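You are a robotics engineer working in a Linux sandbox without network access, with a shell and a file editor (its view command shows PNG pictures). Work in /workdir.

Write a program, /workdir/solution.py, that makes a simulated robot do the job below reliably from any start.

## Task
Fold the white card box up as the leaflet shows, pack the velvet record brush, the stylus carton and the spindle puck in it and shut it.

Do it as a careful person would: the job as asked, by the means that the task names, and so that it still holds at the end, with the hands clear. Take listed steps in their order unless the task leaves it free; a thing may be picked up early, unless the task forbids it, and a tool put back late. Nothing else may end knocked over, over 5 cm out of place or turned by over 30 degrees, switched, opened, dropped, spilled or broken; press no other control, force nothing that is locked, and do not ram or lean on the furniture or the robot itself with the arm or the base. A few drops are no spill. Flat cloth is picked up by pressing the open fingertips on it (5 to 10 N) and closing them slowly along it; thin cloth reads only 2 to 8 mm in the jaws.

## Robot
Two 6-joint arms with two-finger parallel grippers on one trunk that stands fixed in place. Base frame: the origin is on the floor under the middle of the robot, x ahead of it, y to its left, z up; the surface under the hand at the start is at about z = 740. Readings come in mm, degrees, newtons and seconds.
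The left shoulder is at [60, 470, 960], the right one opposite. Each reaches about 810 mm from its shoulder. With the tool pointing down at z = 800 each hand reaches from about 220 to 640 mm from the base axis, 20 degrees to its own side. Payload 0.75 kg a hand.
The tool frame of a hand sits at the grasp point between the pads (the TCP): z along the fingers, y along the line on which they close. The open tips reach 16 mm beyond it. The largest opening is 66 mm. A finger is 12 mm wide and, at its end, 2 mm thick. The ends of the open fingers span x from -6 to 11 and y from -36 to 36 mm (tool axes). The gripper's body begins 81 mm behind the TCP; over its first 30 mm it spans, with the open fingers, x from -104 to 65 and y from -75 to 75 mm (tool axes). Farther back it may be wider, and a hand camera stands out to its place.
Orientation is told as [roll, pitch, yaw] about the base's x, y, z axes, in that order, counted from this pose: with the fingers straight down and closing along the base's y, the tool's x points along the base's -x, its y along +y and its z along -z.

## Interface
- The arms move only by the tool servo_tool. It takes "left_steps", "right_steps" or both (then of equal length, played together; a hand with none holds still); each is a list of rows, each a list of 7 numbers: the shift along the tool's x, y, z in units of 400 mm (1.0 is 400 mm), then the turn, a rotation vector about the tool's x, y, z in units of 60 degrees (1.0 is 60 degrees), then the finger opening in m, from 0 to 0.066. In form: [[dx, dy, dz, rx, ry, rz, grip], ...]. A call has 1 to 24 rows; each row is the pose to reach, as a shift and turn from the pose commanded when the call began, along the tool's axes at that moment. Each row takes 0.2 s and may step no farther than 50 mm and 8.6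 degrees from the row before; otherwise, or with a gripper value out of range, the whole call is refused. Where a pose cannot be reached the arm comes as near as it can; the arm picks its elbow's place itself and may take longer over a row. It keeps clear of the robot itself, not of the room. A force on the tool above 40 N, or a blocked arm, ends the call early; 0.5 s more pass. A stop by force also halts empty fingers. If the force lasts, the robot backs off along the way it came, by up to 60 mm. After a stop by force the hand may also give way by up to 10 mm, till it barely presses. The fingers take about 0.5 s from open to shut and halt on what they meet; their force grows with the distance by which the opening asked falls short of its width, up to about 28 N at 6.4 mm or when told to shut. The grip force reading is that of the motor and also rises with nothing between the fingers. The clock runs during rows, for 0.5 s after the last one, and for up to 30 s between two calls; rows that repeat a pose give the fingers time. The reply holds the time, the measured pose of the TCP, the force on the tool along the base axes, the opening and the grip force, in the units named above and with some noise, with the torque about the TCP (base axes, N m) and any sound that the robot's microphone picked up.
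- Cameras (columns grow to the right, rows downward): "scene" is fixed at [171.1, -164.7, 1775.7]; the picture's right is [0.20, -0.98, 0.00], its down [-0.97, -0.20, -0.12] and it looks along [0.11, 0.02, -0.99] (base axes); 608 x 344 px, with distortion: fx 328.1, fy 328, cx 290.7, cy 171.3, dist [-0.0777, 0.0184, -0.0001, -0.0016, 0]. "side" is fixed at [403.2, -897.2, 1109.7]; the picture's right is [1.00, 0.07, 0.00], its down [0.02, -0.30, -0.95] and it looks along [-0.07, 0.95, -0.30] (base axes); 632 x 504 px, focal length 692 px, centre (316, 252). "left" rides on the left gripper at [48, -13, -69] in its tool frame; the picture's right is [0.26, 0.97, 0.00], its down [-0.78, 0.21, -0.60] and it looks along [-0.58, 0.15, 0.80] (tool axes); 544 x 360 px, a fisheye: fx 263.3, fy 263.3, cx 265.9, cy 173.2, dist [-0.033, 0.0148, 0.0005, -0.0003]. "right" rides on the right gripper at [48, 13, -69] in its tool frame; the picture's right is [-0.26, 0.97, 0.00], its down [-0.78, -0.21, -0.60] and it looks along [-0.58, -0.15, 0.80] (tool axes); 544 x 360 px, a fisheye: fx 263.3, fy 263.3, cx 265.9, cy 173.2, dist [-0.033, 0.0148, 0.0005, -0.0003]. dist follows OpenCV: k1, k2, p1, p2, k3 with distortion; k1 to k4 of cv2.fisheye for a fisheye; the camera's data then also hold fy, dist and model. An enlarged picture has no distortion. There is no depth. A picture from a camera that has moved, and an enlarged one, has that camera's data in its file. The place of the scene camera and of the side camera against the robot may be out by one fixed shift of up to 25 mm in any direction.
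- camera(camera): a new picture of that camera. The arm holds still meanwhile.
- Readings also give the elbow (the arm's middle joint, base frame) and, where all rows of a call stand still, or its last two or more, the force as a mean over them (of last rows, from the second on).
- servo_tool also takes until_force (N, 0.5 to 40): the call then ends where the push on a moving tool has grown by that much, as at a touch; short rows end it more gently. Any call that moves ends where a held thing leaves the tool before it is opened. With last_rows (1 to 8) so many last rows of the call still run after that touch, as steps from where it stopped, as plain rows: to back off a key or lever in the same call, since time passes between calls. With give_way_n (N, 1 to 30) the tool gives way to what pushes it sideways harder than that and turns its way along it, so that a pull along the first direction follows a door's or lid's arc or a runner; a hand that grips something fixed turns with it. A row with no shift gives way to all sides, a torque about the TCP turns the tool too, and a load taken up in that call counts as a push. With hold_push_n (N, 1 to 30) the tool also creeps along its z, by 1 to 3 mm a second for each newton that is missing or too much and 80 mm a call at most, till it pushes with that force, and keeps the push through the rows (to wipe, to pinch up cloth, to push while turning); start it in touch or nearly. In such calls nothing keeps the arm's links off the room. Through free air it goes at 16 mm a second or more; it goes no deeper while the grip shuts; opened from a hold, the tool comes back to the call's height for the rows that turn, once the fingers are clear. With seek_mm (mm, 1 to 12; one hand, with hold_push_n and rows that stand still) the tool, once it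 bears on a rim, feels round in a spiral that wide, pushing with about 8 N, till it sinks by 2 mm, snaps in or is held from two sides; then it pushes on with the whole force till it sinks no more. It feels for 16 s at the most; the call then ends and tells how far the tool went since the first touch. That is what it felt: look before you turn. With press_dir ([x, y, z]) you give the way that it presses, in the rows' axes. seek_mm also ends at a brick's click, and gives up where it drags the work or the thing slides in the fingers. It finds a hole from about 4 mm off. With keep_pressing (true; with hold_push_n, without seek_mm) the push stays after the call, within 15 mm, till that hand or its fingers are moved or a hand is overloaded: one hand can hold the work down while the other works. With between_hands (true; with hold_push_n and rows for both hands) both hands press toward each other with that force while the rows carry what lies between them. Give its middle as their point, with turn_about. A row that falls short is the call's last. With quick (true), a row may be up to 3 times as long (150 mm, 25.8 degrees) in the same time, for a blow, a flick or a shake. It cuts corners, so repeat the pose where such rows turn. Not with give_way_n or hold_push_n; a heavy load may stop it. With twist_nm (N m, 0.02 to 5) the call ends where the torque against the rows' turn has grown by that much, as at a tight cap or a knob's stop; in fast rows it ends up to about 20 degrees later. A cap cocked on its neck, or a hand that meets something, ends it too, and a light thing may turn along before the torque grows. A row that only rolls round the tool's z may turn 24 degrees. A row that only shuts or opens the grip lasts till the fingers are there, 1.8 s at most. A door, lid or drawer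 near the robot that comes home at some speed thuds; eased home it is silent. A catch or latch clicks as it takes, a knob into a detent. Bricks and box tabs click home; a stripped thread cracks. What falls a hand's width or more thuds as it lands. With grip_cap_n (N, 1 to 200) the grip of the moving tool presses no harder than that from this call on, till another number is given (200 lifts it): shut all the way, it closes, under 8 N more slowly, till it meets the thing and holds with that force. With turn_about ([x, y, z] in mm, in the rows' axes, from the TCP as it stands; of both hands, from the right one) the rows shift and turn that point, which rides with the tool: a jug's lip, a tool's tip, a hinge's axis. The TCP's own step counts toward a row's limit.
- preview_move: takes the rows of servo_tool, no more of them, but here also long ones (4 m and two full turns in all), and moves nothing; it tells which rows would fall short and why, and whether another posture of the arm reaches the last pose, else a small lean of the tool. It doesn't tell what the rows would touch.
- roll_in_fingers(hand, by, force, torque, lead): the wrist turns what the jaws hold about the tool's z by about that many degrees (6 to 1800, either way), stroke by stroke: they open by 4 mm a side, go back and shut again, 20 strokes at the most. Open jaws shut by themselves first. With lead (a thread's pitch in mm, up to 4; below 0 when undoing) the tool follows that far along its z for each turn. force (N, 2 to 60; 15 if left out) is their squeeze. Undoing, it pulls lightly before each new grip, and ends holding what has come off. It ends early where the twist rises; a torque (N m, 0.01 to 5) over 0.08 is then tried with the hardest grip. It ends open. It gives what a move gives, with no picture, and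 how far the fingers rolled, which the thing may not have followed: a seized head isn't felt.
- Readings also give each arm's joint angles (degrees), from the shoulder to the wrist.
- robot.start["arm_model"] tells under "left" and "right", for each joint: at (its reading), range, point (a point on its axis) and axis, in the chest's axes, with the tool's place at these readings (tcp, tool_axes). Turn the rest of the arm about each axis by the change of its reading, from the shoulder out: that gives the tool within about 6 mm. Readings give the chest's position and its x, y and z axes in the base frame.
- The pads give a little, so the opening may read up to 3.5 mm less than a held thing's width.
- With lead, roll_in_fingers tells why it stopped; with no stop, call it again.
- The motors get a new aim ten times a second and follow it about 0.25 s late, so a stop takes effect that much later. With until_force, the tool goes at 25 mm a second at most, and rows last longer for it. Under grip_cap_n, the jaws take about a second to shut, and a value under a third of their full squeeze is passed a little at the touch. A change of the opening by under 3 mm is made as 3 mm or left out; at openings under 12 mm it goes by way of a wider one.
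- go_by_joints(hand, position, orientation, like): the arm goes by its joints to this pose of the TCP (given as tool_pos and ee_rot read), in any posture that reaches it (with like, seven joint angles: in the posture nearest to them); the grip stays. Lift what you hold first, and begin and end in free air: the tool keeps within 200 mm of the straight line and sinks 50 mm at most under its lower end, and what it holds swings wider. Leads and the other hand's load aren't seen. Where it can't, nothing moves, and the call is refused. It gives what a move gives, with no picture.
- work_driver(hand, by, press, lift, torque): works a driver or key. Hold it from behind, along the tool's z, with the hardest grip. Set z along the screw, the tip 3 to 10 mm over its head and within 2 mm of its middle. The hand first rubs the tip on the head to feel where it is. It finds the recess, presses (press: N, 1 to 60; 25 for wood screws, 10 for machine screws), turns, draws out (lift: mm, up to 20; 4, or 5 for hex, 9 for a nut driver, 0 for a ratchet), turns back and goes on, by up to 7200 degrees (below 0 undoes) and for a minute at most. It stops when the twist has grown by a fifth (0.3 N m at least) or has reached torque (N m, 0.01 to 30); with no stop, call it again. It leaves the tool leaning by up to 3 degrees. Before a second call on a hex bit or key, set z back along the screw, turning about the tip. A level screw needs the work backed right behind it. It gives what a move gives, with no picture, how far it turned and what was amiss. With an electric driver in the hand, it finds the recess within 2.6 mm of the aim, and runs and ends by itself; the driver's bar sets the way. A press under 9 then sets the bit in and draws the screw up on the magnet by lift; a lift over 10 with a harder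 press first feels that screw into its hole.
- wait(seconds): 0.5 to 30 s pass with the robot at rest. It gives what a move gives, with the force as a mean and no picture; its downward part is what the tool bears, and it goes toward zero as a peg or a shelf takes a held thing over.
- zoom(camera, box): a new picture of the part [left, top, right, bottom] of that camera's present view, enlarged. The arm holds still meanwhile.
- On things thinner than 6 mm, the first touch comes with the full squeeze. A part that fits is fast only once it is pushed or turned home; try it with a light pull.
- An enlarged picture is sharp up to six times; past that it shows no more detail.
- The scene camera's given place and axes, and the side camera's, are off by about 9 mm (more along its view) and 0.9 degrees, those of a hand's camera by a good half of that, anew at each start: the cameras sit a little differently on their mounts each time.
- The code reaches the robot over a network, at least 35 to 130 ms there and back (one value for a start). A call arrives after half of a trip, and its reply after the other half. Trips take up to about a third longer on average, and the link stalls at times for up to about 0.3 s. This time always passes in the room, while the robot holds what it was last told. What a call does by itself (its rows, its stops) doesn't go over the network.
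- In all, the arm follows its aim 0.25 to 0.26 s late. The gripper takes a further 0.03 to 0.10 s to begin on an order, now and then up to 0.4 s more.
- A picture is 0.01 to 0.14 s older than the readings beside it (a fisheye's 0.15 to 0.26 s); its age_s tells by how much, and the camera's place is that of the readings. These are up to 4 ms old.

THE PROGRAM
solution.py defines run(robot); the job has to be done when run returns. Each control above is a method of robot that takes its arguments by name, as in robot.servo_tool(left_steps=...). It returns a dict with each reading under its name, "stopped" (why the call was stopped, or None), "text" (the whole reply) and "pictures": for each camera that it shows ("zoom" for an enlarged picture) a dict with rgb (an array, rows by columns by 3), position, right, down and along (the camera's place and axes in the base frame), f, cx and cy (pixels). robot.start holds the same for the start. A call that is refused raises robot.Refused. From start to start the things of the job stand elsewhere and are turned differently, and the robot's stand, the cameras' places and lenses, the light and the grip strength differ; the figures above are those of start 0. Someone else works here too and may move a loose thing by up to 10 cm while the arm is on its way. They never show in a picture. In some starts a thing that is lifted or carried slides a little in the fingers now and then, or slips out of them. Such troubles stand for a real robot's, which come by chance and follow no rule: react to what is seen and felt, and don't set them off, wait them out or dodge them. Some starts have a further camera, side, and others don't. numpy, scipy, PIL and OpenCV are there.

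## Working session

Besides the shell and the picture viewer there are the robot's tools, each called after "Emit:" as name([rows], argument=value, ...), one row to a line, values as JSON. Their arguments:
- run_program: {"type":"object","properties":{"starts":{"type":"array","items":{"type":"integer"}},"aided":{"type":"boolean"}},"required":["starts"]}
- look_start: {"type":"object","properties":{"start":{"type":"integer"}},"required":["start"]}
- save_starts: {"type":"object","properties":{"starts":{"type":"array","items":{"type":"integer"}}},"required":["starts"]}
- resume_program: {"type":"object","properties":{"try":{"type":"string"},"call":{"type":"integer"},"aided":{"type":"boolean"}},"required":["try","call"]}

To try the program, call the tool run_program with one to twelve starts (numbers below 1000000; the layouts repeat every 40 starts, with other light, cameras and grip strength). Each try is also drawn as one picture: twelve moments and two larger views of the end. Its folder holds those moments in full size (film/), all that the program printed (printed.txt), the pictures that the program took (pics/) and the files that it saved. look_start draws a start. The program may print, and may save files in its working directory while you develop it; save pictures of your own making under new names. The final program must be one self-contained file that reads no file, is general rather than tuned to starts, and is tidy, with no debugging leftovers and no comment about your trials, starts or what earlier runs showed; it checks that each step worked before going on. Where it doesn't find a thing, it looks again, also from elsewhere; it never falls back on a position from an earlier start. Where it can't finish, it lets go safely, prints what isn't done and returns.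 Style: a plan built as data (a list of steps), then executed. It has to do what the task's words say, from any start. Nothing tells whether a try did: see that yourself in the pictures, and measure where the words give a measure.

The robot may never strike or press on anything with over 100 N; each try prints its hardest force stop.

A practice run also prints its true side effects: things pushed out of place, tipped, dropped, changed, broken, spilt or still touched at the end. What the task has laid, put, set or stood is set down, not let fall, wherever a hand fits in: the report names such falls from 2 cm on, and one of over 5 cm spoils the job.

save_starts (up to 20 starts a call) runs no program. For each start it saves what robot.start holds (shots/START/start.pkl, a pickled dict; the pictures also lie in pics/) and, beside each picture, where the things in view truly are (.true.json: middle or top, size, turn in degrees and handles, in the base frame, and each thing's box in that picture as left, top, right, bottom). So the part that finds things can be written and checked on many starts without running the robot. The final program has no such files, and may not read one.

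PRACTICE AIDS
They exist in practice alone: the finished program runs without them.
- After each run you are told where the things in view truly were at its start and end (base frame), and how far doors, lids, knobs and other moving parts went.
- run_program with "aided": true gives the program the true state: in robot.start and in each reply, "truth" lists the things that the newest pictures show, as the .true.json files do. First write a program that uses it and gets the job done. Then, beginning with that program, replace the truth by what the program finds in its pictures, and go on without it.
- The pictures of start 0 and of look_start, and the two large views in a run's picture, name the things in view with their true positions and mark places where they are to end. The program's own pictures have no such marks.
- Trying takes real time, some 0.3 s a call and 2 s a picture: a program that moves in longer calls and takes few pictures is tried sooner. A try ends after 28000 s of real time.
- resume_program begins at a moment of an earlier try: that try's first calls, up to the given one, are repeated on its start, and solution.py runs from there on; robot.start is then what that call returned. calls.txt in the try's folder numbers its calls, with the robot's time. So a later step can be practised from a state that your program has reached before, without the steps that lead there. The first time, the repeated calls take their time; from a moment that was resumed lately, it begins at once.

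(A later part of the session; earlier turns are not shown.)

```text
truly, at the end (base frame, mm): white card box middle [403.0, -4.0, 741.0], turned 0.0 degrees; velvet record brush middle [388.0, 16.0, 753.0], turned -180.0 degrees; white card box inside top [403.0, -2.0, 743.0], turned 0.0 degrees; stylus carton middle [369.0, -34.0, 752.0], turned -91.0 degrees; spindle puck middle [431.0, -38.0, 751.0], turned -44.0 degrees; patching spool middle [296.0, -740.0, 767.0], turned -90.0 degrees; notions tin middle [426.0, -720.0, 757.0], turned -90.0 degrees; white card box wall top middle [402.0, -83.0, 795.0], turned to 89.4 degrees (shut 90.0, open 0.0); white card box left front ear middle [345.0, -82.0, 768.0], turned to 89.6 degrees (shut 90.0, open 0.0); white card box front wall middle [402.0, -86.0, 768.0], turned to 89.5 degrees (shut 90.0, open 0.0); white card box inner wall middle [402.0, -79.0, 768.0], turned to 89.8 degrees (shut 90.0, open 0.0); white card box left back ear middle [347.0, 75.0, 768.0], turned to 89.5 degrees (shut 90.0, open 0.0); white card box lid flap middle [402.0, -74.0, 772.0], turned to 87.2 degrees (shut 90.0, open 0.0); white card box back wall middle [404.0, 79.0, 768.0], turned to 87.6 degrees (shut 90.0, open 0.0); white card box right front ear middle [459.0, -83.0, 768.0], turned to 89.6 degrees (shut 90.0, open 0.0); white card box right back ear middle [461.0, 74.0, 768.0], turned to 89.5 degrees (shut 90.0, open 0.0)
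truly, parts that move: white card box front wall turns from 90 (shut) to 0 (open) degrees: -0 at the start, -0.1 to 90.6 on the way, 89.5 at the end; white card box right side turns from 90 (shut) to 0 (open) degrees: -0 at the start, -0 to 158.2 on the way, 90.1 at the end; white card box back wall turns from 90 (shut) to 0 (open) degrees: -0 at the start, -0.4 to 90.5 on the way, 87.6 at the end; white card box left side turns from 90 (shut) to 0 (open) degrees: -0 at the start, -0 to 158.8 on the way, 90 at the end; white card box wall top turns from 90 (shut) to 0 (open) degrees: -0 at the start, -0.1 to 98 on the way, 89.4 at the end; white card box right front ear turns from 90 (shut) to 0 (open) degrees: -0 at the start, -71.2 to 160.5 on the way, 89.6 at the end; white card box left front ear turns from 90 (shut) to 0 (open) degrees: -0 at the start, -71.6 to 159.5 on the way, 89.6 at the end; white card box inner wall turns from 90 (shut) to 0 (open) degrees: -0 at the start, -0 to 111.5 on the way, 89.8 at the end
The box is folded, packed and shut.

start 626: the program ran to its end; ended at 1567 s after 680 calls; force stops 0; side effects: none; picture: runs/117_start626/film.png
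truly, at the start (base frame, mm): white card box middle [354.0, 144.0, 741.0], turned -6.0 degrees; velvet record brush middle [610.0, -64.0, 750.0], turned 156.0 degrees; white card box inside top [354.0, 146.0, 743.0], turned -6.0 degrees; stylus carton middle [347.0, -136.0, 749.0], turned 39.0 degrees; spindle puck middle [431.0, -142.0, 748.0], turned -175.0 degrees; white card box inner wall middle [337.0, -23.0, 741.0], turned to -0.0 degrees (shut 90.0, open 0.0); white card box left side middle [242.0, 156.0, 741.0], turned to -0.0 degrees (shut 90.0, open 0.0); white card box wall top middle [340.0, 7.0, 741.0], turned to -0.0 degrees (shut 90.0, open 0.0); white card box back wall middle [366.0, 252.0, 741.0], turned to -0.0 degrees (shut 90.0, open 0.0); white card box front wall middle [343.0, 36.0, 741.0], turned to -0.0 degrees (shut 90.0, open 0.0); white card box left back ear middle [253.0, 263.0, 741.0], turned to 0.0 degrees (shut 90.0, open 0.0); white card box left front ear middle [230.0, 49.0, 741.0], turned to -0.0 degrees (shut 90.0, open 0.0); white card box right front ear middle [455.0, 25.0, 741.0], turned to -0.0 degrees (shut 90.0, open 0.0); white card box right side middle [467.0, 132.0, 741.0], turned to -0.0 degrees (shut 90.0, open 0.0); white card box right back ear middle [478.0, 239.0, 741.0], turned to 0.0 degrees (shut 90.0, open 0.0); white card box lid middle [376.0, 354.0, 741.0], turned to 0.0 degrees (shut 90.0, open 0.0)
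truly, at the end (base frame, mm): white card box middle [398.0, -5.0, 741.0], turned -3.0 degrees; velvet record brush middle [377.0, 12.0, 753.0], turned 177.0 degrees; white card box inside top [398.0, -3.0, 743.0], turned -3.0 degrees; stylus carton middle [365.0, -41.0, 752.0], turned 87.0 degrees; spindle puck middle [423.0, -40.0, 751.0], turned -88.0 degrees; patching spool middle [396.0, -740.0, 767.0], turned -90.0 degrees; white card box wall top middle [394.0, -84.0, 794.0], turned to 90.5 degrees (shut 90.0, open 0.0); white card box front wall middle [394.0, -87.0, 768.0], turned to 89.5 degrees (shut 90.0, open 0.0); white card box left front ear middle [337.0, -81.0, 768.0], turned to 89.6 degrees (shut 90.0, open 0.0); white card box left back ear middle [345.0, 76.0, 768.0], turned to 89.5 degrees (shut 90.0, open 0.0); notions tin middle [526.0, -720.0, 757.0], turned -90.0 degrees; white card box back wall middle [402.0, 77.0, 768.0], turned to 87.5 degrees (shut 90.0, open 0.0); white card box lid flap middle [395.0, -75.0, 775.0], turned to 88.2 degrees (shut 90.0, open 0.0); white card box inner wall middle [395.0, -80.0, 768.0], turned to 88.7 degrees (shut 90.0, open 0.0); white card box right front ear middle [451.0, -86.0, 768.0], turned to 89.6 degrees (shut 90.0, open 0.0); white card box right back ear middle [459.0, 71.0, 768.0], turned to 89.5 degrees (shut 90.0, open 0.0)
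truly, parts that move: white card box inner wall turns from 90 (shut) to 0 (open) degrees: -0 at the start, -0 to 110.2 on the way, 88.7 at the end; white card box left side turns from 90 (shut) to 0 (open) degrees: -0 at the start, -0 to 152.1 on the way, 90.1 at the end; white card box wall top turns from 90 (shut) to 0 (open) degrees: -0 at the start, -0.1 to 97.8 on the way, 90.5 at the end; white card box back wall turns from 90 (shut) to 0 (open) degrees: -0 at the start, -0.2 to 90.6 on the way, 87.5 at the end; white card box front wall turns from 90 (shut) to 0 (open) degrees: -0 at the start, -0.1 to 90.5 on the way, 89.5 at the end; white card box left back ear turns from 90 (shut) to 0 (open) degrees: 0 at the start, -49.4 to 168.9 on the way, 89.5 at the end; white card box left front ear turns from 90 (shut) to 0 (open) degrees: -0 at the start, -49.5 to 158.6 on the way, 89.6 at the end; white card box right front ear turns from 90 (shut) to 0 (open) degrees: -0 at the start, -49.8 to 160.3 on the way, 89.6 at the end
The box is folded, packed and shut.

start 627: the program ran to its end; ended at 1664 s after 696 calls; force stops 1, the hardest at 40 N; side effects: none; picture: runs/117_start627/film.png
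truly, at the start (base frame, mm): white card box middle [422.0, 128.0, 741.0], turned -10.0 degrees; velvet record brush middle [568.0, -187.0, 750.0], turned 157.0 degrees; white card box inside top [422.0, 129.0, 743.0], turned -10.0 degrees; stylus carton middle [404.0, -226.0, 749.0], turned 146.0 degrees; spindle puck middle [266.0, -259.0, 748.0], turned 23.0 degrees; white card box left front ear middle [292.0, 40.0, 741.0], turned to -0.0 degrees (shut 90.0, open 0.0); white card box inner wall middle [394.0, -38.0, 741.0], turned to -0.0 degrees (shut 90.0, open 0.0); white card box left side middle [310.0, 147.0, 741.0], turned to -0.0 degrees (shut 90.0, open 0.0); white card box front wall middle [404.0, 21.0, 741.0], turned to -0.0 degrees (shut 90.0, open 0.0); white card box wall top middle [399.0, -9.0, 741.0], turned to -0.0 degrees (shut 90.0, open 0.0); white card box left back ear middle [328.0, 253.0, 741.0], turned to 0.0 degrees (shut 90.0, open 0.0); white card box right front ear middle [515.0, 3.0, 741.0], turned to -0.0 degrees (shut 90.0, open 0.0); white card box back wall middle [440.0, 234.0, 741.0], turned to -0.0 degrees (shut 90.0, open 0.0); white card box right side middle [533.0, 109.0, 741.0], turned to -0.0 degrees (shut 90.0, open 0.0)
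truly, at the end (base frame, mm): white card box middle [410.0, 2.0, 741.0], turned 0.0 degrees; velvet record brush middle [400.0, 18.0, 753.0], turned 180.0 degrees; white card box inside top [410.0, 4.0, 743.0], turned 0.0 degrees; stylus carton middle [377.0, -33.0, 752.0], turned 90.0 degrees; spindle puck middle [439.0, -35.0, 751.0], turned -72.0 degrees; white card box wall top middle [411.0, -76.0, 795.0], turned to 90.1 degrees (shut 90.0, open 0.0); white card box left back ear middle [353.0, 81.0, 768.0], turned to 89.5 degrees (shut 90.0, open 0.0); white card box left front ear middle [353.0, -76.0, 768.0], turned to 89.6 degrees (shut 90.0, open 0.0); white card box back wall middle [410.0, 85.0, 768.0], turned to 87.6 degrees (shut 90.0, open 0.0); white card box front wall middle [411.0, -79.0, 768.0], turned to 89.5 degrees (shut 90.0, open 0.0); patching spool middle [346.0, -790.0, 767.0], turned -90.0 degrees; white card box inner wall middle [411.0, -72.0, 768.0], turned to 89.1 degrees (shut 90.0, open 0.0); white card box lid flap middle [411.0, -68.0, 773.0], turned to 87.6 degrees (shut 90.0, open 0.0); white card box right back ear middle [467.0, 81.0, 768.0], turned to 89.5 degrees (shut 90.0, open 0.0); white card box right front ear middle [468.0, -76.0, 768.0], turned to 89.6 degrees (shut 90.0, open 0.0)
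truly, parts that move: white card box left front ear turns from 90 (shut) to 0 (open) degrees: -0 at the start, -68.8 to 156.6 on the way, 89.6 at the end; white card box inner wall turns from 90 (shut) to 0 (open) degrees: -0 at the start, -0 to 109.2 on the way, 89.1 at the end; white card box left side turns from 90 (shut) to 0 (open) degrees: -0 at the start, -0 to 157.4 on the way, 90 at the end; white card box front wall turns from 90 (shut) to 0 (open) degrees: -0 at the start, -0.1 to 90.5 on the way, 89.5 at the end; white card box wall top turns from 90 (shut) to 0 (open) degrees: -0 at the start, -0.1 to 97.5 on the way, 90.1 at the end; white card box left back ear turns from 90 (shut) to 0 (open) degrees: 0 at the start, -68.8 to 168.7 on the way, 89.5 at the end; white card box right front ear turns from 90 (shut) to 0 (open) degrees: -0 at the start, -70.6 to 159.6 on the way, 89.6 at the end; white card box back wall turns from 90 (shut) to 0 (open) degrees: -0 at the start, -0.1 to 90.5 on the way, 87.6 at the end
While trying to roll the front wall over the ears: stopped in row 8 (left hand): the force on the tool passed its limit at 40 N (the readings are from after the stop); the commanded pose is now the measured one
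The box is folded, packed and shut.

start 628: the program ran to its end; ended at 1629 s after 704 calls; force stops 0; side effects: none; picture: runs/117_start628/film.png
truly, at the start (base frame, mm): white card box middle [400.0, 221.0, 741.0], turned 5.0 degrees; velvet record brush middle [430.0, -80.0, 750.0], turned 49.0 degrees; white card box inside top [400.0, 223.0, 743.0], turned 5.0 degrees; stylus carton middle [559.0, -84.0, 749.0], turned -149.0 degrees; spindle puck middle [287.0, 8.0, 748.0], turned -146.0 degrees; white card box left side middle [287.0, 211.0, 741.0], turned to -0.0 degrees (shut 90.0, open 0.0); white card box back wall middle [390.0, 329.0, 741.0], turned to -0.0 degrees (shut 90.0, open 0.0); white card box left back ear middle [278.0, 318.0, 741.0], turned to 0.0 degrees (shut 90.0, open 0.0); white card box front wall middle [410.0, 113.0, 741.0], turned to -0.0 degrees (shut 90.0, open 0.0); white card box left front ear middle [297.0, 104.0, 741.0], turned to -0.0 degrees (shut 90.0, open 0.0); white card box inner wall middle [415.0, 54.0, 741.0], turned to -0.0 degrees (shut 90.0, open 0.0); white card box wall top middle [412.0, 84.0, 741.0], turned to -0.0 degrees (shut 90.0, open 0.0); white card box right side middle [513.0, 231.0, 741.0], turned to -0.0 degrees (shut 90.0, open 0.0); white card box right back ear middle [503.0, 338.0, 741.0], turned to 0.0 degrees (shut 90.0, open 0.0); white card box right front ear middle [522.0, 124.0, 741.0], turned to -0.0 degrees (shut 90.0, open 0.0); white card box lid middle [381.0, 432.0, 741.0], turned to 0.0 degrees (shut 90.0, open 0.0)
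truly, at the end (base frame, mm): white card box middle [408.0, 1.0, 741.0], turned 1.0 degrees; velvet record brush middle [402.0, 15.0, 753.0], turned 0.0 degrees; white card box inside top [408.0, 2.0, 743.0], turned 1.0 degrees; stylus carton middle [379.0, -35.0, 752.0], turned 90.0 degrees; spindle puck middle [438.0, -34.0, 751.0], turned 124.0 degrees; patching spool middle [346.0, -740.0, 767.0], turned -90.0 degrees; notions tin middle [476.0, -720.0, 757.0], turned -90.0 degrees; white card box wall top middle [409.0, -78.0, 795.0], turned to 90.5 degrees (shut 90.0, open 0.0); white card box left back ear middle [350.0, 78.0, 768.0], turned to 89.5 degrees (shut 90.0, open 0.0); white card box back wall middle [407.0, 83.0, 768.0], turned to 87.6 degrees (shut 90.0, open 0.0); white card box left front ear middle [352.0, -78.0, 768.0], turned to 89.6 degrees (shut 90.0, open 0.0); white card box front wall middle [409.0, -81.0, 768.0], turned to 89.5 degrees (shut 90.0, open 0.0); white card box inner wall middle [409.0, -74.0, 768.0], turned to 88.8 degrees (shut 90.0, open 0.0); white card box lid flap middle [409.0, -69.0, 772.0], turned to 87.2 degrees (shut 90.0, open 0.0); white card box right back ear middle [464.0, 80.0, 768.0], turned to 89.5 degrees (shut 90.0, open 0.0); white card box right front ear middle [466.0, -77.0, 768.0], turned to 89.6 degrees (shut 90.0, open 0.0)
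truly, parts that move: white card box left side turns from 90 (shut) to 0 (open) degrees: -0 at the start, -0 to 152.4 on the way, 90.1 at the end; white card box back wall turns from 90 (shut) to 0 (open) degrees: -0 at the start, -0.3 to 90.5 on the way, 87.6 at the end; white card box left back ear turns from 90 (shut) to 0 (open) degrees: 0 at the start, -50.4 to 167 on the way, 89.5 at the end; white card box front wall turns from 90 (shut) to 0 (open) degrees: -0 at the start, -0.1 to 90.5 on the way, 89.5 at the end; white card box left front ear turns from 90 (shut) to 0 (open) degrees: -0 at the start, -50.4 to 156.9 on the way, 89.6 at the end; white card box inner wall turns from 90 (shut) to 0 (open) degrees: -0 at the start, -0 to 109.7 on the way, 88.8 at the end; white card box wall top turns from 90 (shut) to 0 (open) degrees: -0 at the start, -0.2 to 97.3 on the way, 90.5 at the end; white card box right side turns from 90 (shut) to 0 (open) degrees: -0 at the start, -0 to 157.5 on the way, 90.1 at the end
While trying to turn the right front ear in: the fingers have missed the stylus carton
The box is folded, packed and shut.

start 629: the program ran to its end; ended at 808 s after 302 calls; force stops 0; side effects: none; picture: runs/117_start629/film.png
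truly, at the start (base frame, mm): white card box middle [283.0, 120.0, 741.0], turned 31.0 degrees; velvet record brush middle [570.0, -174.0, 750.0], turned 24.0 degrees; white card box inside top [283.0, 122.0, 743.0], turned 31.0 degrees; stylus carton middle [525.0, 2.0, 749.0], turned -111.0 degrees; spindle puck middle [261.0, -122.0, 748.0], turned -180.0 degrees; white card box right side middle [380.0, 179.0, 741.0], turned to -0.0 degrees (shut 90.0, open 0.0); white card box front wall middle [339.0, 28.0, 741.0], turned to -0.0 degrees (shut 90.0, open 0.0); white card box right front ear middle [436.0, 86.0, 741.0], turned to -0.0 degrees (shut 90.0, open 0.0); white card box back wall middle [228.0, 213.0, 741.0], turned to -0.0 degrees (shut 90.0, open 0.0); white card box left front ear middle [242.0, -30.0, 741.0], turned to -0.0 degrees (shut 90.0, open 0.0); white card box right back ear middle [325.0, 271.0, 741.0], turned to 0.0 degrees (shut 90.0, open 0.0); white card box wall top middle [355.0, 2.0, 741.0], turned to -0.0 degrees (shut 90.0, open 0.0); white card box left side middle [186.0, 62.0, 741.0], turned to 0.0 degrees (shut 90.0, open 0.0); white card box inner wall middle [370.0, -23.0, 741.0], turned to -0.0 degrees (shut 90.0, open 0.0); white card box left back ear middle [131.0, 154.0, 741.0], turned to 0.0 degrees (shut 90.0, open 0.0); white card box lid middle [175.0, 301.0, 741.0], turned to -0.0 degrees (shut 90.0, open 0.0)
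truly, at the end (base frame, mm): white card box middle [375.0, 70.0, 742.0], turned 17.0 degrees; velvet record brush middle [570.0, -174.0, 750.0], turned 24.0 degrees; white card box inside top [375.0, 71.0, 743.0], turned 17.0 degrees; stylus carton middle [526.0, -318.0, 749.0], turned -135.0 degrees; spindle puck middle [316.0, -271.0, 748.0], turned 180.0 degrees; white card box lid flap middle [287.0, 367.0, 742.0], turned to 0.0 degrees (shut 90.0, open 0.0); white card box right lid wing middle [412.0, 305.0, 742.0], turned to 0.1 degrees (shut 90.0, open 0.0); white card box lid middle [315.0, 272.0, 741.0], turned to 0.0 degrees (shut 90.0, open 0.0); white card box left lid wing middle [216.0, 246.0, 742.0], turned to 0.0 degrees (shut 90.0, open 0.0); white card box right back ear middle [446.0, 195.0, 770.0], turned to -41.9 degrees (shut 90.0, open 0.0); white card box back wall middle [344.0, 174.0, 742.0], turned to -0.0 degrees (shut 90.0, open 0.0); box leaflet middle [631.0, 271.0, 873.0], turned -93.0 degrees; patching spool middle [296.0, -740.0, 767.0], turned -90.0 degrees; notions tin middle [426.0, -720.0, 757.0], turned -90.0 degrees; white card box left back ear middle [236.0, 141.0, 742.0], turned to 0.1 degrees (shut 90.0, open 0.0); white card box right side middle [456.0, 94.0, 768.0], turned to 95.3 degrees (shut 90.0, open 0.0)
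truly, parts that move: white card box right side turns from 90 (shut) to 0 (open) degrees: -0 at the start, -0 to 159.7 on the way, 95.3 at the end; white card box front wall turns from 90 (shut) to 0 (open) degrees: -0 at the start, -0 to 0.1 on the way, 0 at the end; white card box right front ear turns from 90 (shut) to 0 (open) degrees: -0 at the start, -74.6 to -0 on the way, -42 at the end; white card box back wall turns from 90 (shut) to 0 (open) degrees: -0 at the start, -0 to 0.1 on the way, -0 at the end; white card box left front ear turns from 90 (shut) to 0 (open) degrees: -0 at the start, -0 to -0 on the way, 0 at the end; white card box right back ear turns from 90 (shut) to 0 (open) degrees: 0 at the start, -74.5 to 0.2 on the way, -41.9 at the end; white card box wall top turns from 90 (shut) to 0 (open) degrees: -0 at the start, -0.1 to 0.1 on the way, 0 at the end; white card box left side turns from 90 (shut) to 0 (open) degrees: 0 at the start, 0 to 0 on the way, 0 at the end
While trying to fold the left side: there is no room to set the velvet record brush aside
While trying to fold the left side: there is no room to set the velvet record brush aside
While trying to fold the left side: there is no room to set the velvet record brush aside
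While trying to fold the left side: there is no room to set the velvet record brush aside
While trying to fold the left side: there is no room to set the velvet record brush aside
While trying to fold the left side: there is no room to set the velvet record brush aside
While trying to fold the left side: there is no room to set the velvet record brush aside
While trying to fold the left side: there is no room to set the velvet record brush aside
Not done: fold the left side; turn the right front ear in; turn the left front ear in; turn the right back ear in; turn the left back ear in; fold the inner wall; roll the front wall over the ears; fold the right wing; fold the left wing; fold the flap; fold the back wall and the lid up; pack the velvet record brush; pack the stylus carton; pack the spindle puck; shut the lid.
```

```bash
cd /workdir && ls pics | head -80; ls -la *.png *.md *.txt 2>/dev/null; sed -n '/^PLAN/,$p' solution.py; sed -n 1,40p solution.py
```

```text
a.png
b.png
c.png
grip.png
leaf.png
m0.png
m1.png
rect.png
t.png
PLAN = [
    Survey(),
    Calibrate("left"),
    Calibrate("right"),
    MakeRoom(),
    Pinch("right side", rest=89, bend=138, squeeze=155, along=45, station=SIDE_STATION),
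    Pinch("left side", rest=89, bend=138, squeeze=156, flip=-1, along=-58, station=SIDE_STATION),
    Ear("right front ear", rest=82, bend=158),
    Ear("left front ear", rest=82, bend=158),
    Ear("right back ear", rest=91, bend=167),
    Ear("left back ear", rest=91, bend=167),
    Curl("inner wall", rest=9, bend=60, flip=-1, along=-5),
    FrontWall(),
    # the lid's own creases need the table under it, so they are made before it goes up
    Pinch("right wing", rest=90, bend=165, squeeze=159, deep=31),
    Pinch("left wing", rest=90, bend=165, squeeze=159, deep=31, flip=-1),
    Pinch("flap", rest=50, bend=103),
    BackWall(),
    Pack(0),
    Pack(1),
    Pack(2),
    Shut(),
]
TRIES = 8


def carry_out(job, step):
    """Try a step until it is seen to be done. After a try that fails, let go and find the box again."""
    for attempt in range(TRIES):
        try:
            if attempt:
                job.recover()
                if job.ready:
                    job.look_again(step.ranges)
            if not step.done(job):
                if step.station and job.box.gape > 60:
                    bring(job, step)
                step.do(job)
            if step.done(job):
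                return True
        except (Trouble, ValueError, job.robot.Refused) as trouble:
            print(f"While trying to {step.title}: {trouble}")
    return False


def run(robot):
    job = Job(robot)
    job.recover()
    for number, step in enumerate(PLAN):
        if not carry_out(job, step):
            print("Not done: " + "; ".join(later.title for later in PLAN[number:]) + ".")
            break
    else:
        print("The box is folded, packed and shut.")
    with suppress(Trouble, robot.Refused):
        job.recover()
        job.go_home()
"""Folds the white card box, packs the brush, the carton and the puck into it and shuts it.

Lengths are in mm, angles in degrees and forces in newtons. The box frame has its origin on the table
under the middle of the box's floor, x toward the right side wall and y toward the lid.
"""
import re
from collections import Counter
from contextlib import suppress
from copy import deepcopy
from dataclasses import dataclass, replace
from functools import cached_property
from itertools import islice, product

import cv2
import numpy as np
from scipy.linalg import block_diag
from scipy.spatial.transform import Rotation

HANDS = ("left", "right")
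TABLE = 740.0
X, Y, Z = np.eye(3)


class Trouble(Exception):
    """A step that could not be done."""


class NoGrip(Trouble):
    """An item that lies where the fingers cannot take it."""


# ---------------------------------------------------------------- geometry

def unit(v):
    v = np.asarray(v, float)
    return v / (np.linalg.norm(v, axis=-1, keepdims=True) + 1e-12)


def cosd(a):
    return np.cos(np.radians(a))
```

View /workdir/runs/117_start629/film.png

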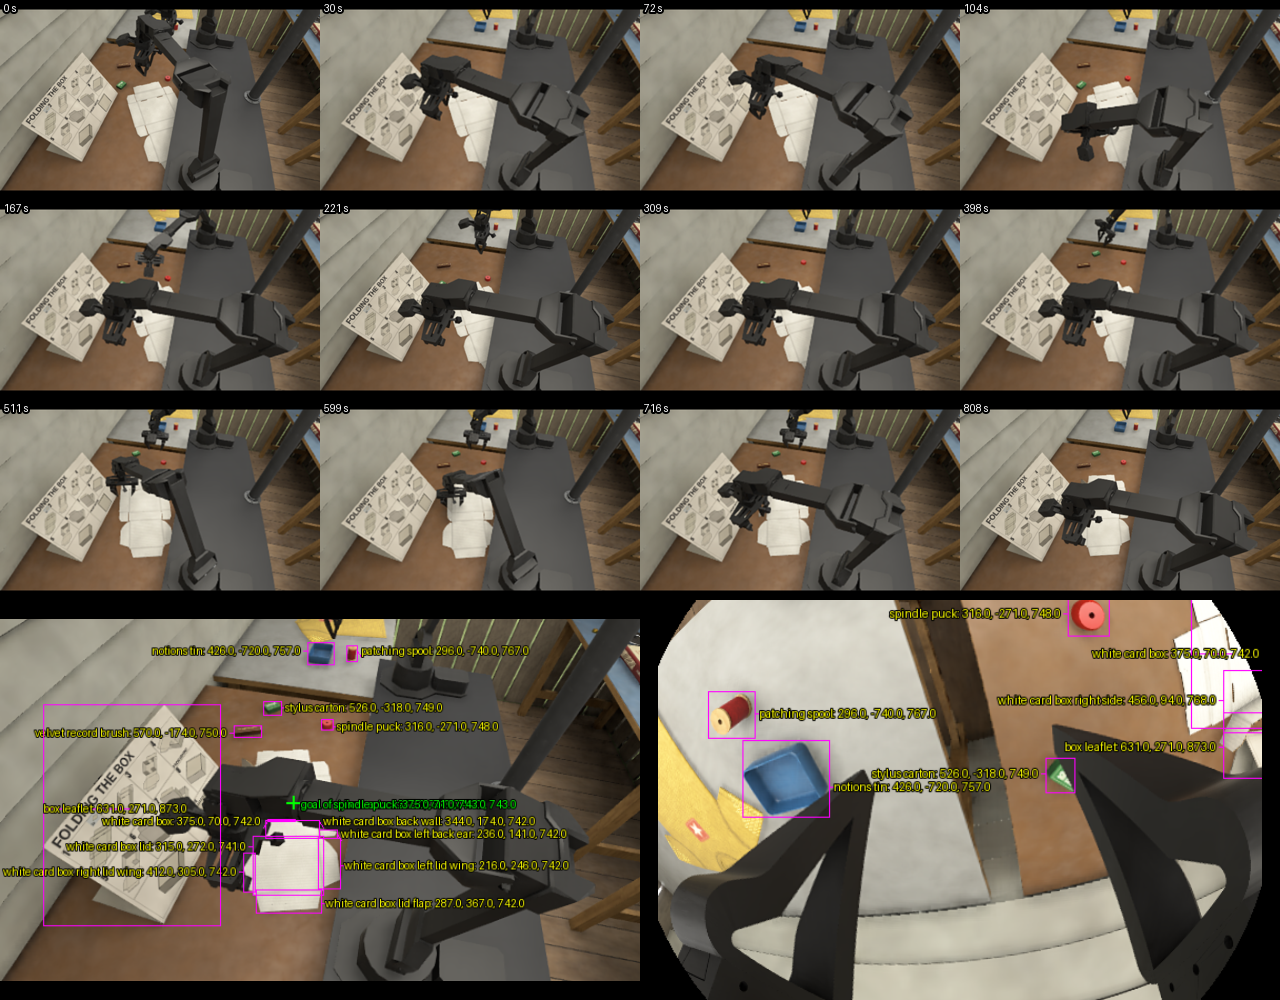

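```bash
cd /workdir && wc -l src/*.py && cat mk.sh && grep -n "no room" -r src
```

```text
    94 src/a_head.py
   395 src/b_arm.py
   156 src/c_box.py
   293 src/d_eye.py
   142 src/e_room.py
   339 src/f_job.py
   202 src/g_items.py
   178 src/h_station.py
   391 src/i_fold.py
   255 src/j_lid.py
    61 src/k_plan.py
  2506 total
#!/bin/bash
# usage: [CP=runs/NNN*/cp_x.pkl] [LAST=5] mk.sh go  -> dev build
cd /workdir; cat src/*.py dev/dbg.py $(for n in "$@"; do echo dev/$n.py; done) > solution.py
echo "LAST=${LAST:-99}; STALE=${STALE:-0}" >> solution.py
if [ -n "$CP" ]; then f=$(ls $CP | tail -1); echo "STATE='$(base64 -w0 $f)'" >> solution.py; python3 -c "import pickle;print('$f call',pickle.load(open('$f','rb'))['n'])"; else echo "STATE=None" >> solution.py; fi
python3 -m py_compile solution.py
src/h_station.py:67:        raise Trouble(f"there is no room to set the {item.name} aside")
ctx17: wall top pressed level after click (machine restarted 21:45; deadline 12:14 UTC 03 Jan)
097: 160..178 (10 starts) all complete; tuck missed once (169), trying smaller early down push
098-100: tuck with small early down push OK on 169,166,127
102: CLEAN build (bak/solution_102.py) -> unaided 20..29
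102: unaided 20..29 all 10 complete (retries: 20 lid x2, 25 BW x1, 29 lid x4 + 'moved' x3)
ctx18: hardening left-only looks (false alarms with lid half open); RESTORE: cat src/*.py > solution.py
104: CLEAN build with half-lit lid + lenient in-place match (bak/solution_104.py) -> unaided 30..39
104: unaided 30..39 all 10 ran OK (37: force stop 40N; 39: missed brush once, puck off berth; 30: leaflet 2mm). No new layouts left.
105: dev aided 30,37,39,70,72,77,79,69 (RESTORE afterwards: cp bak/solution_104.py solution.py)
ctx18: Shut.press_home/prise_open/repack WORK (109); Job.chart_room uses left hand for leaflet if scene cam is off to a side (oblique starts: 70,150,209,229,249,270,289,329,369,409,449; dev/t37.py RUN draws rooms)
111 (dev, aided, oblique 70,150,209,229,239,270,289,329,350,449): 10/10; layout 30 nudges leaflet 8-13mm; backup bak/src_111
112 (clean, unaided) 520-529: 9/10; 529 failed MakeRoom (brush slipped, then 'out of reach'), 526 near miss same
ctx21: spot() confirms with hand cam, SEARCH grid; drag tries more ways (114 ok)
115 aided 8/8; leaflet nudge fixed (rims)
```

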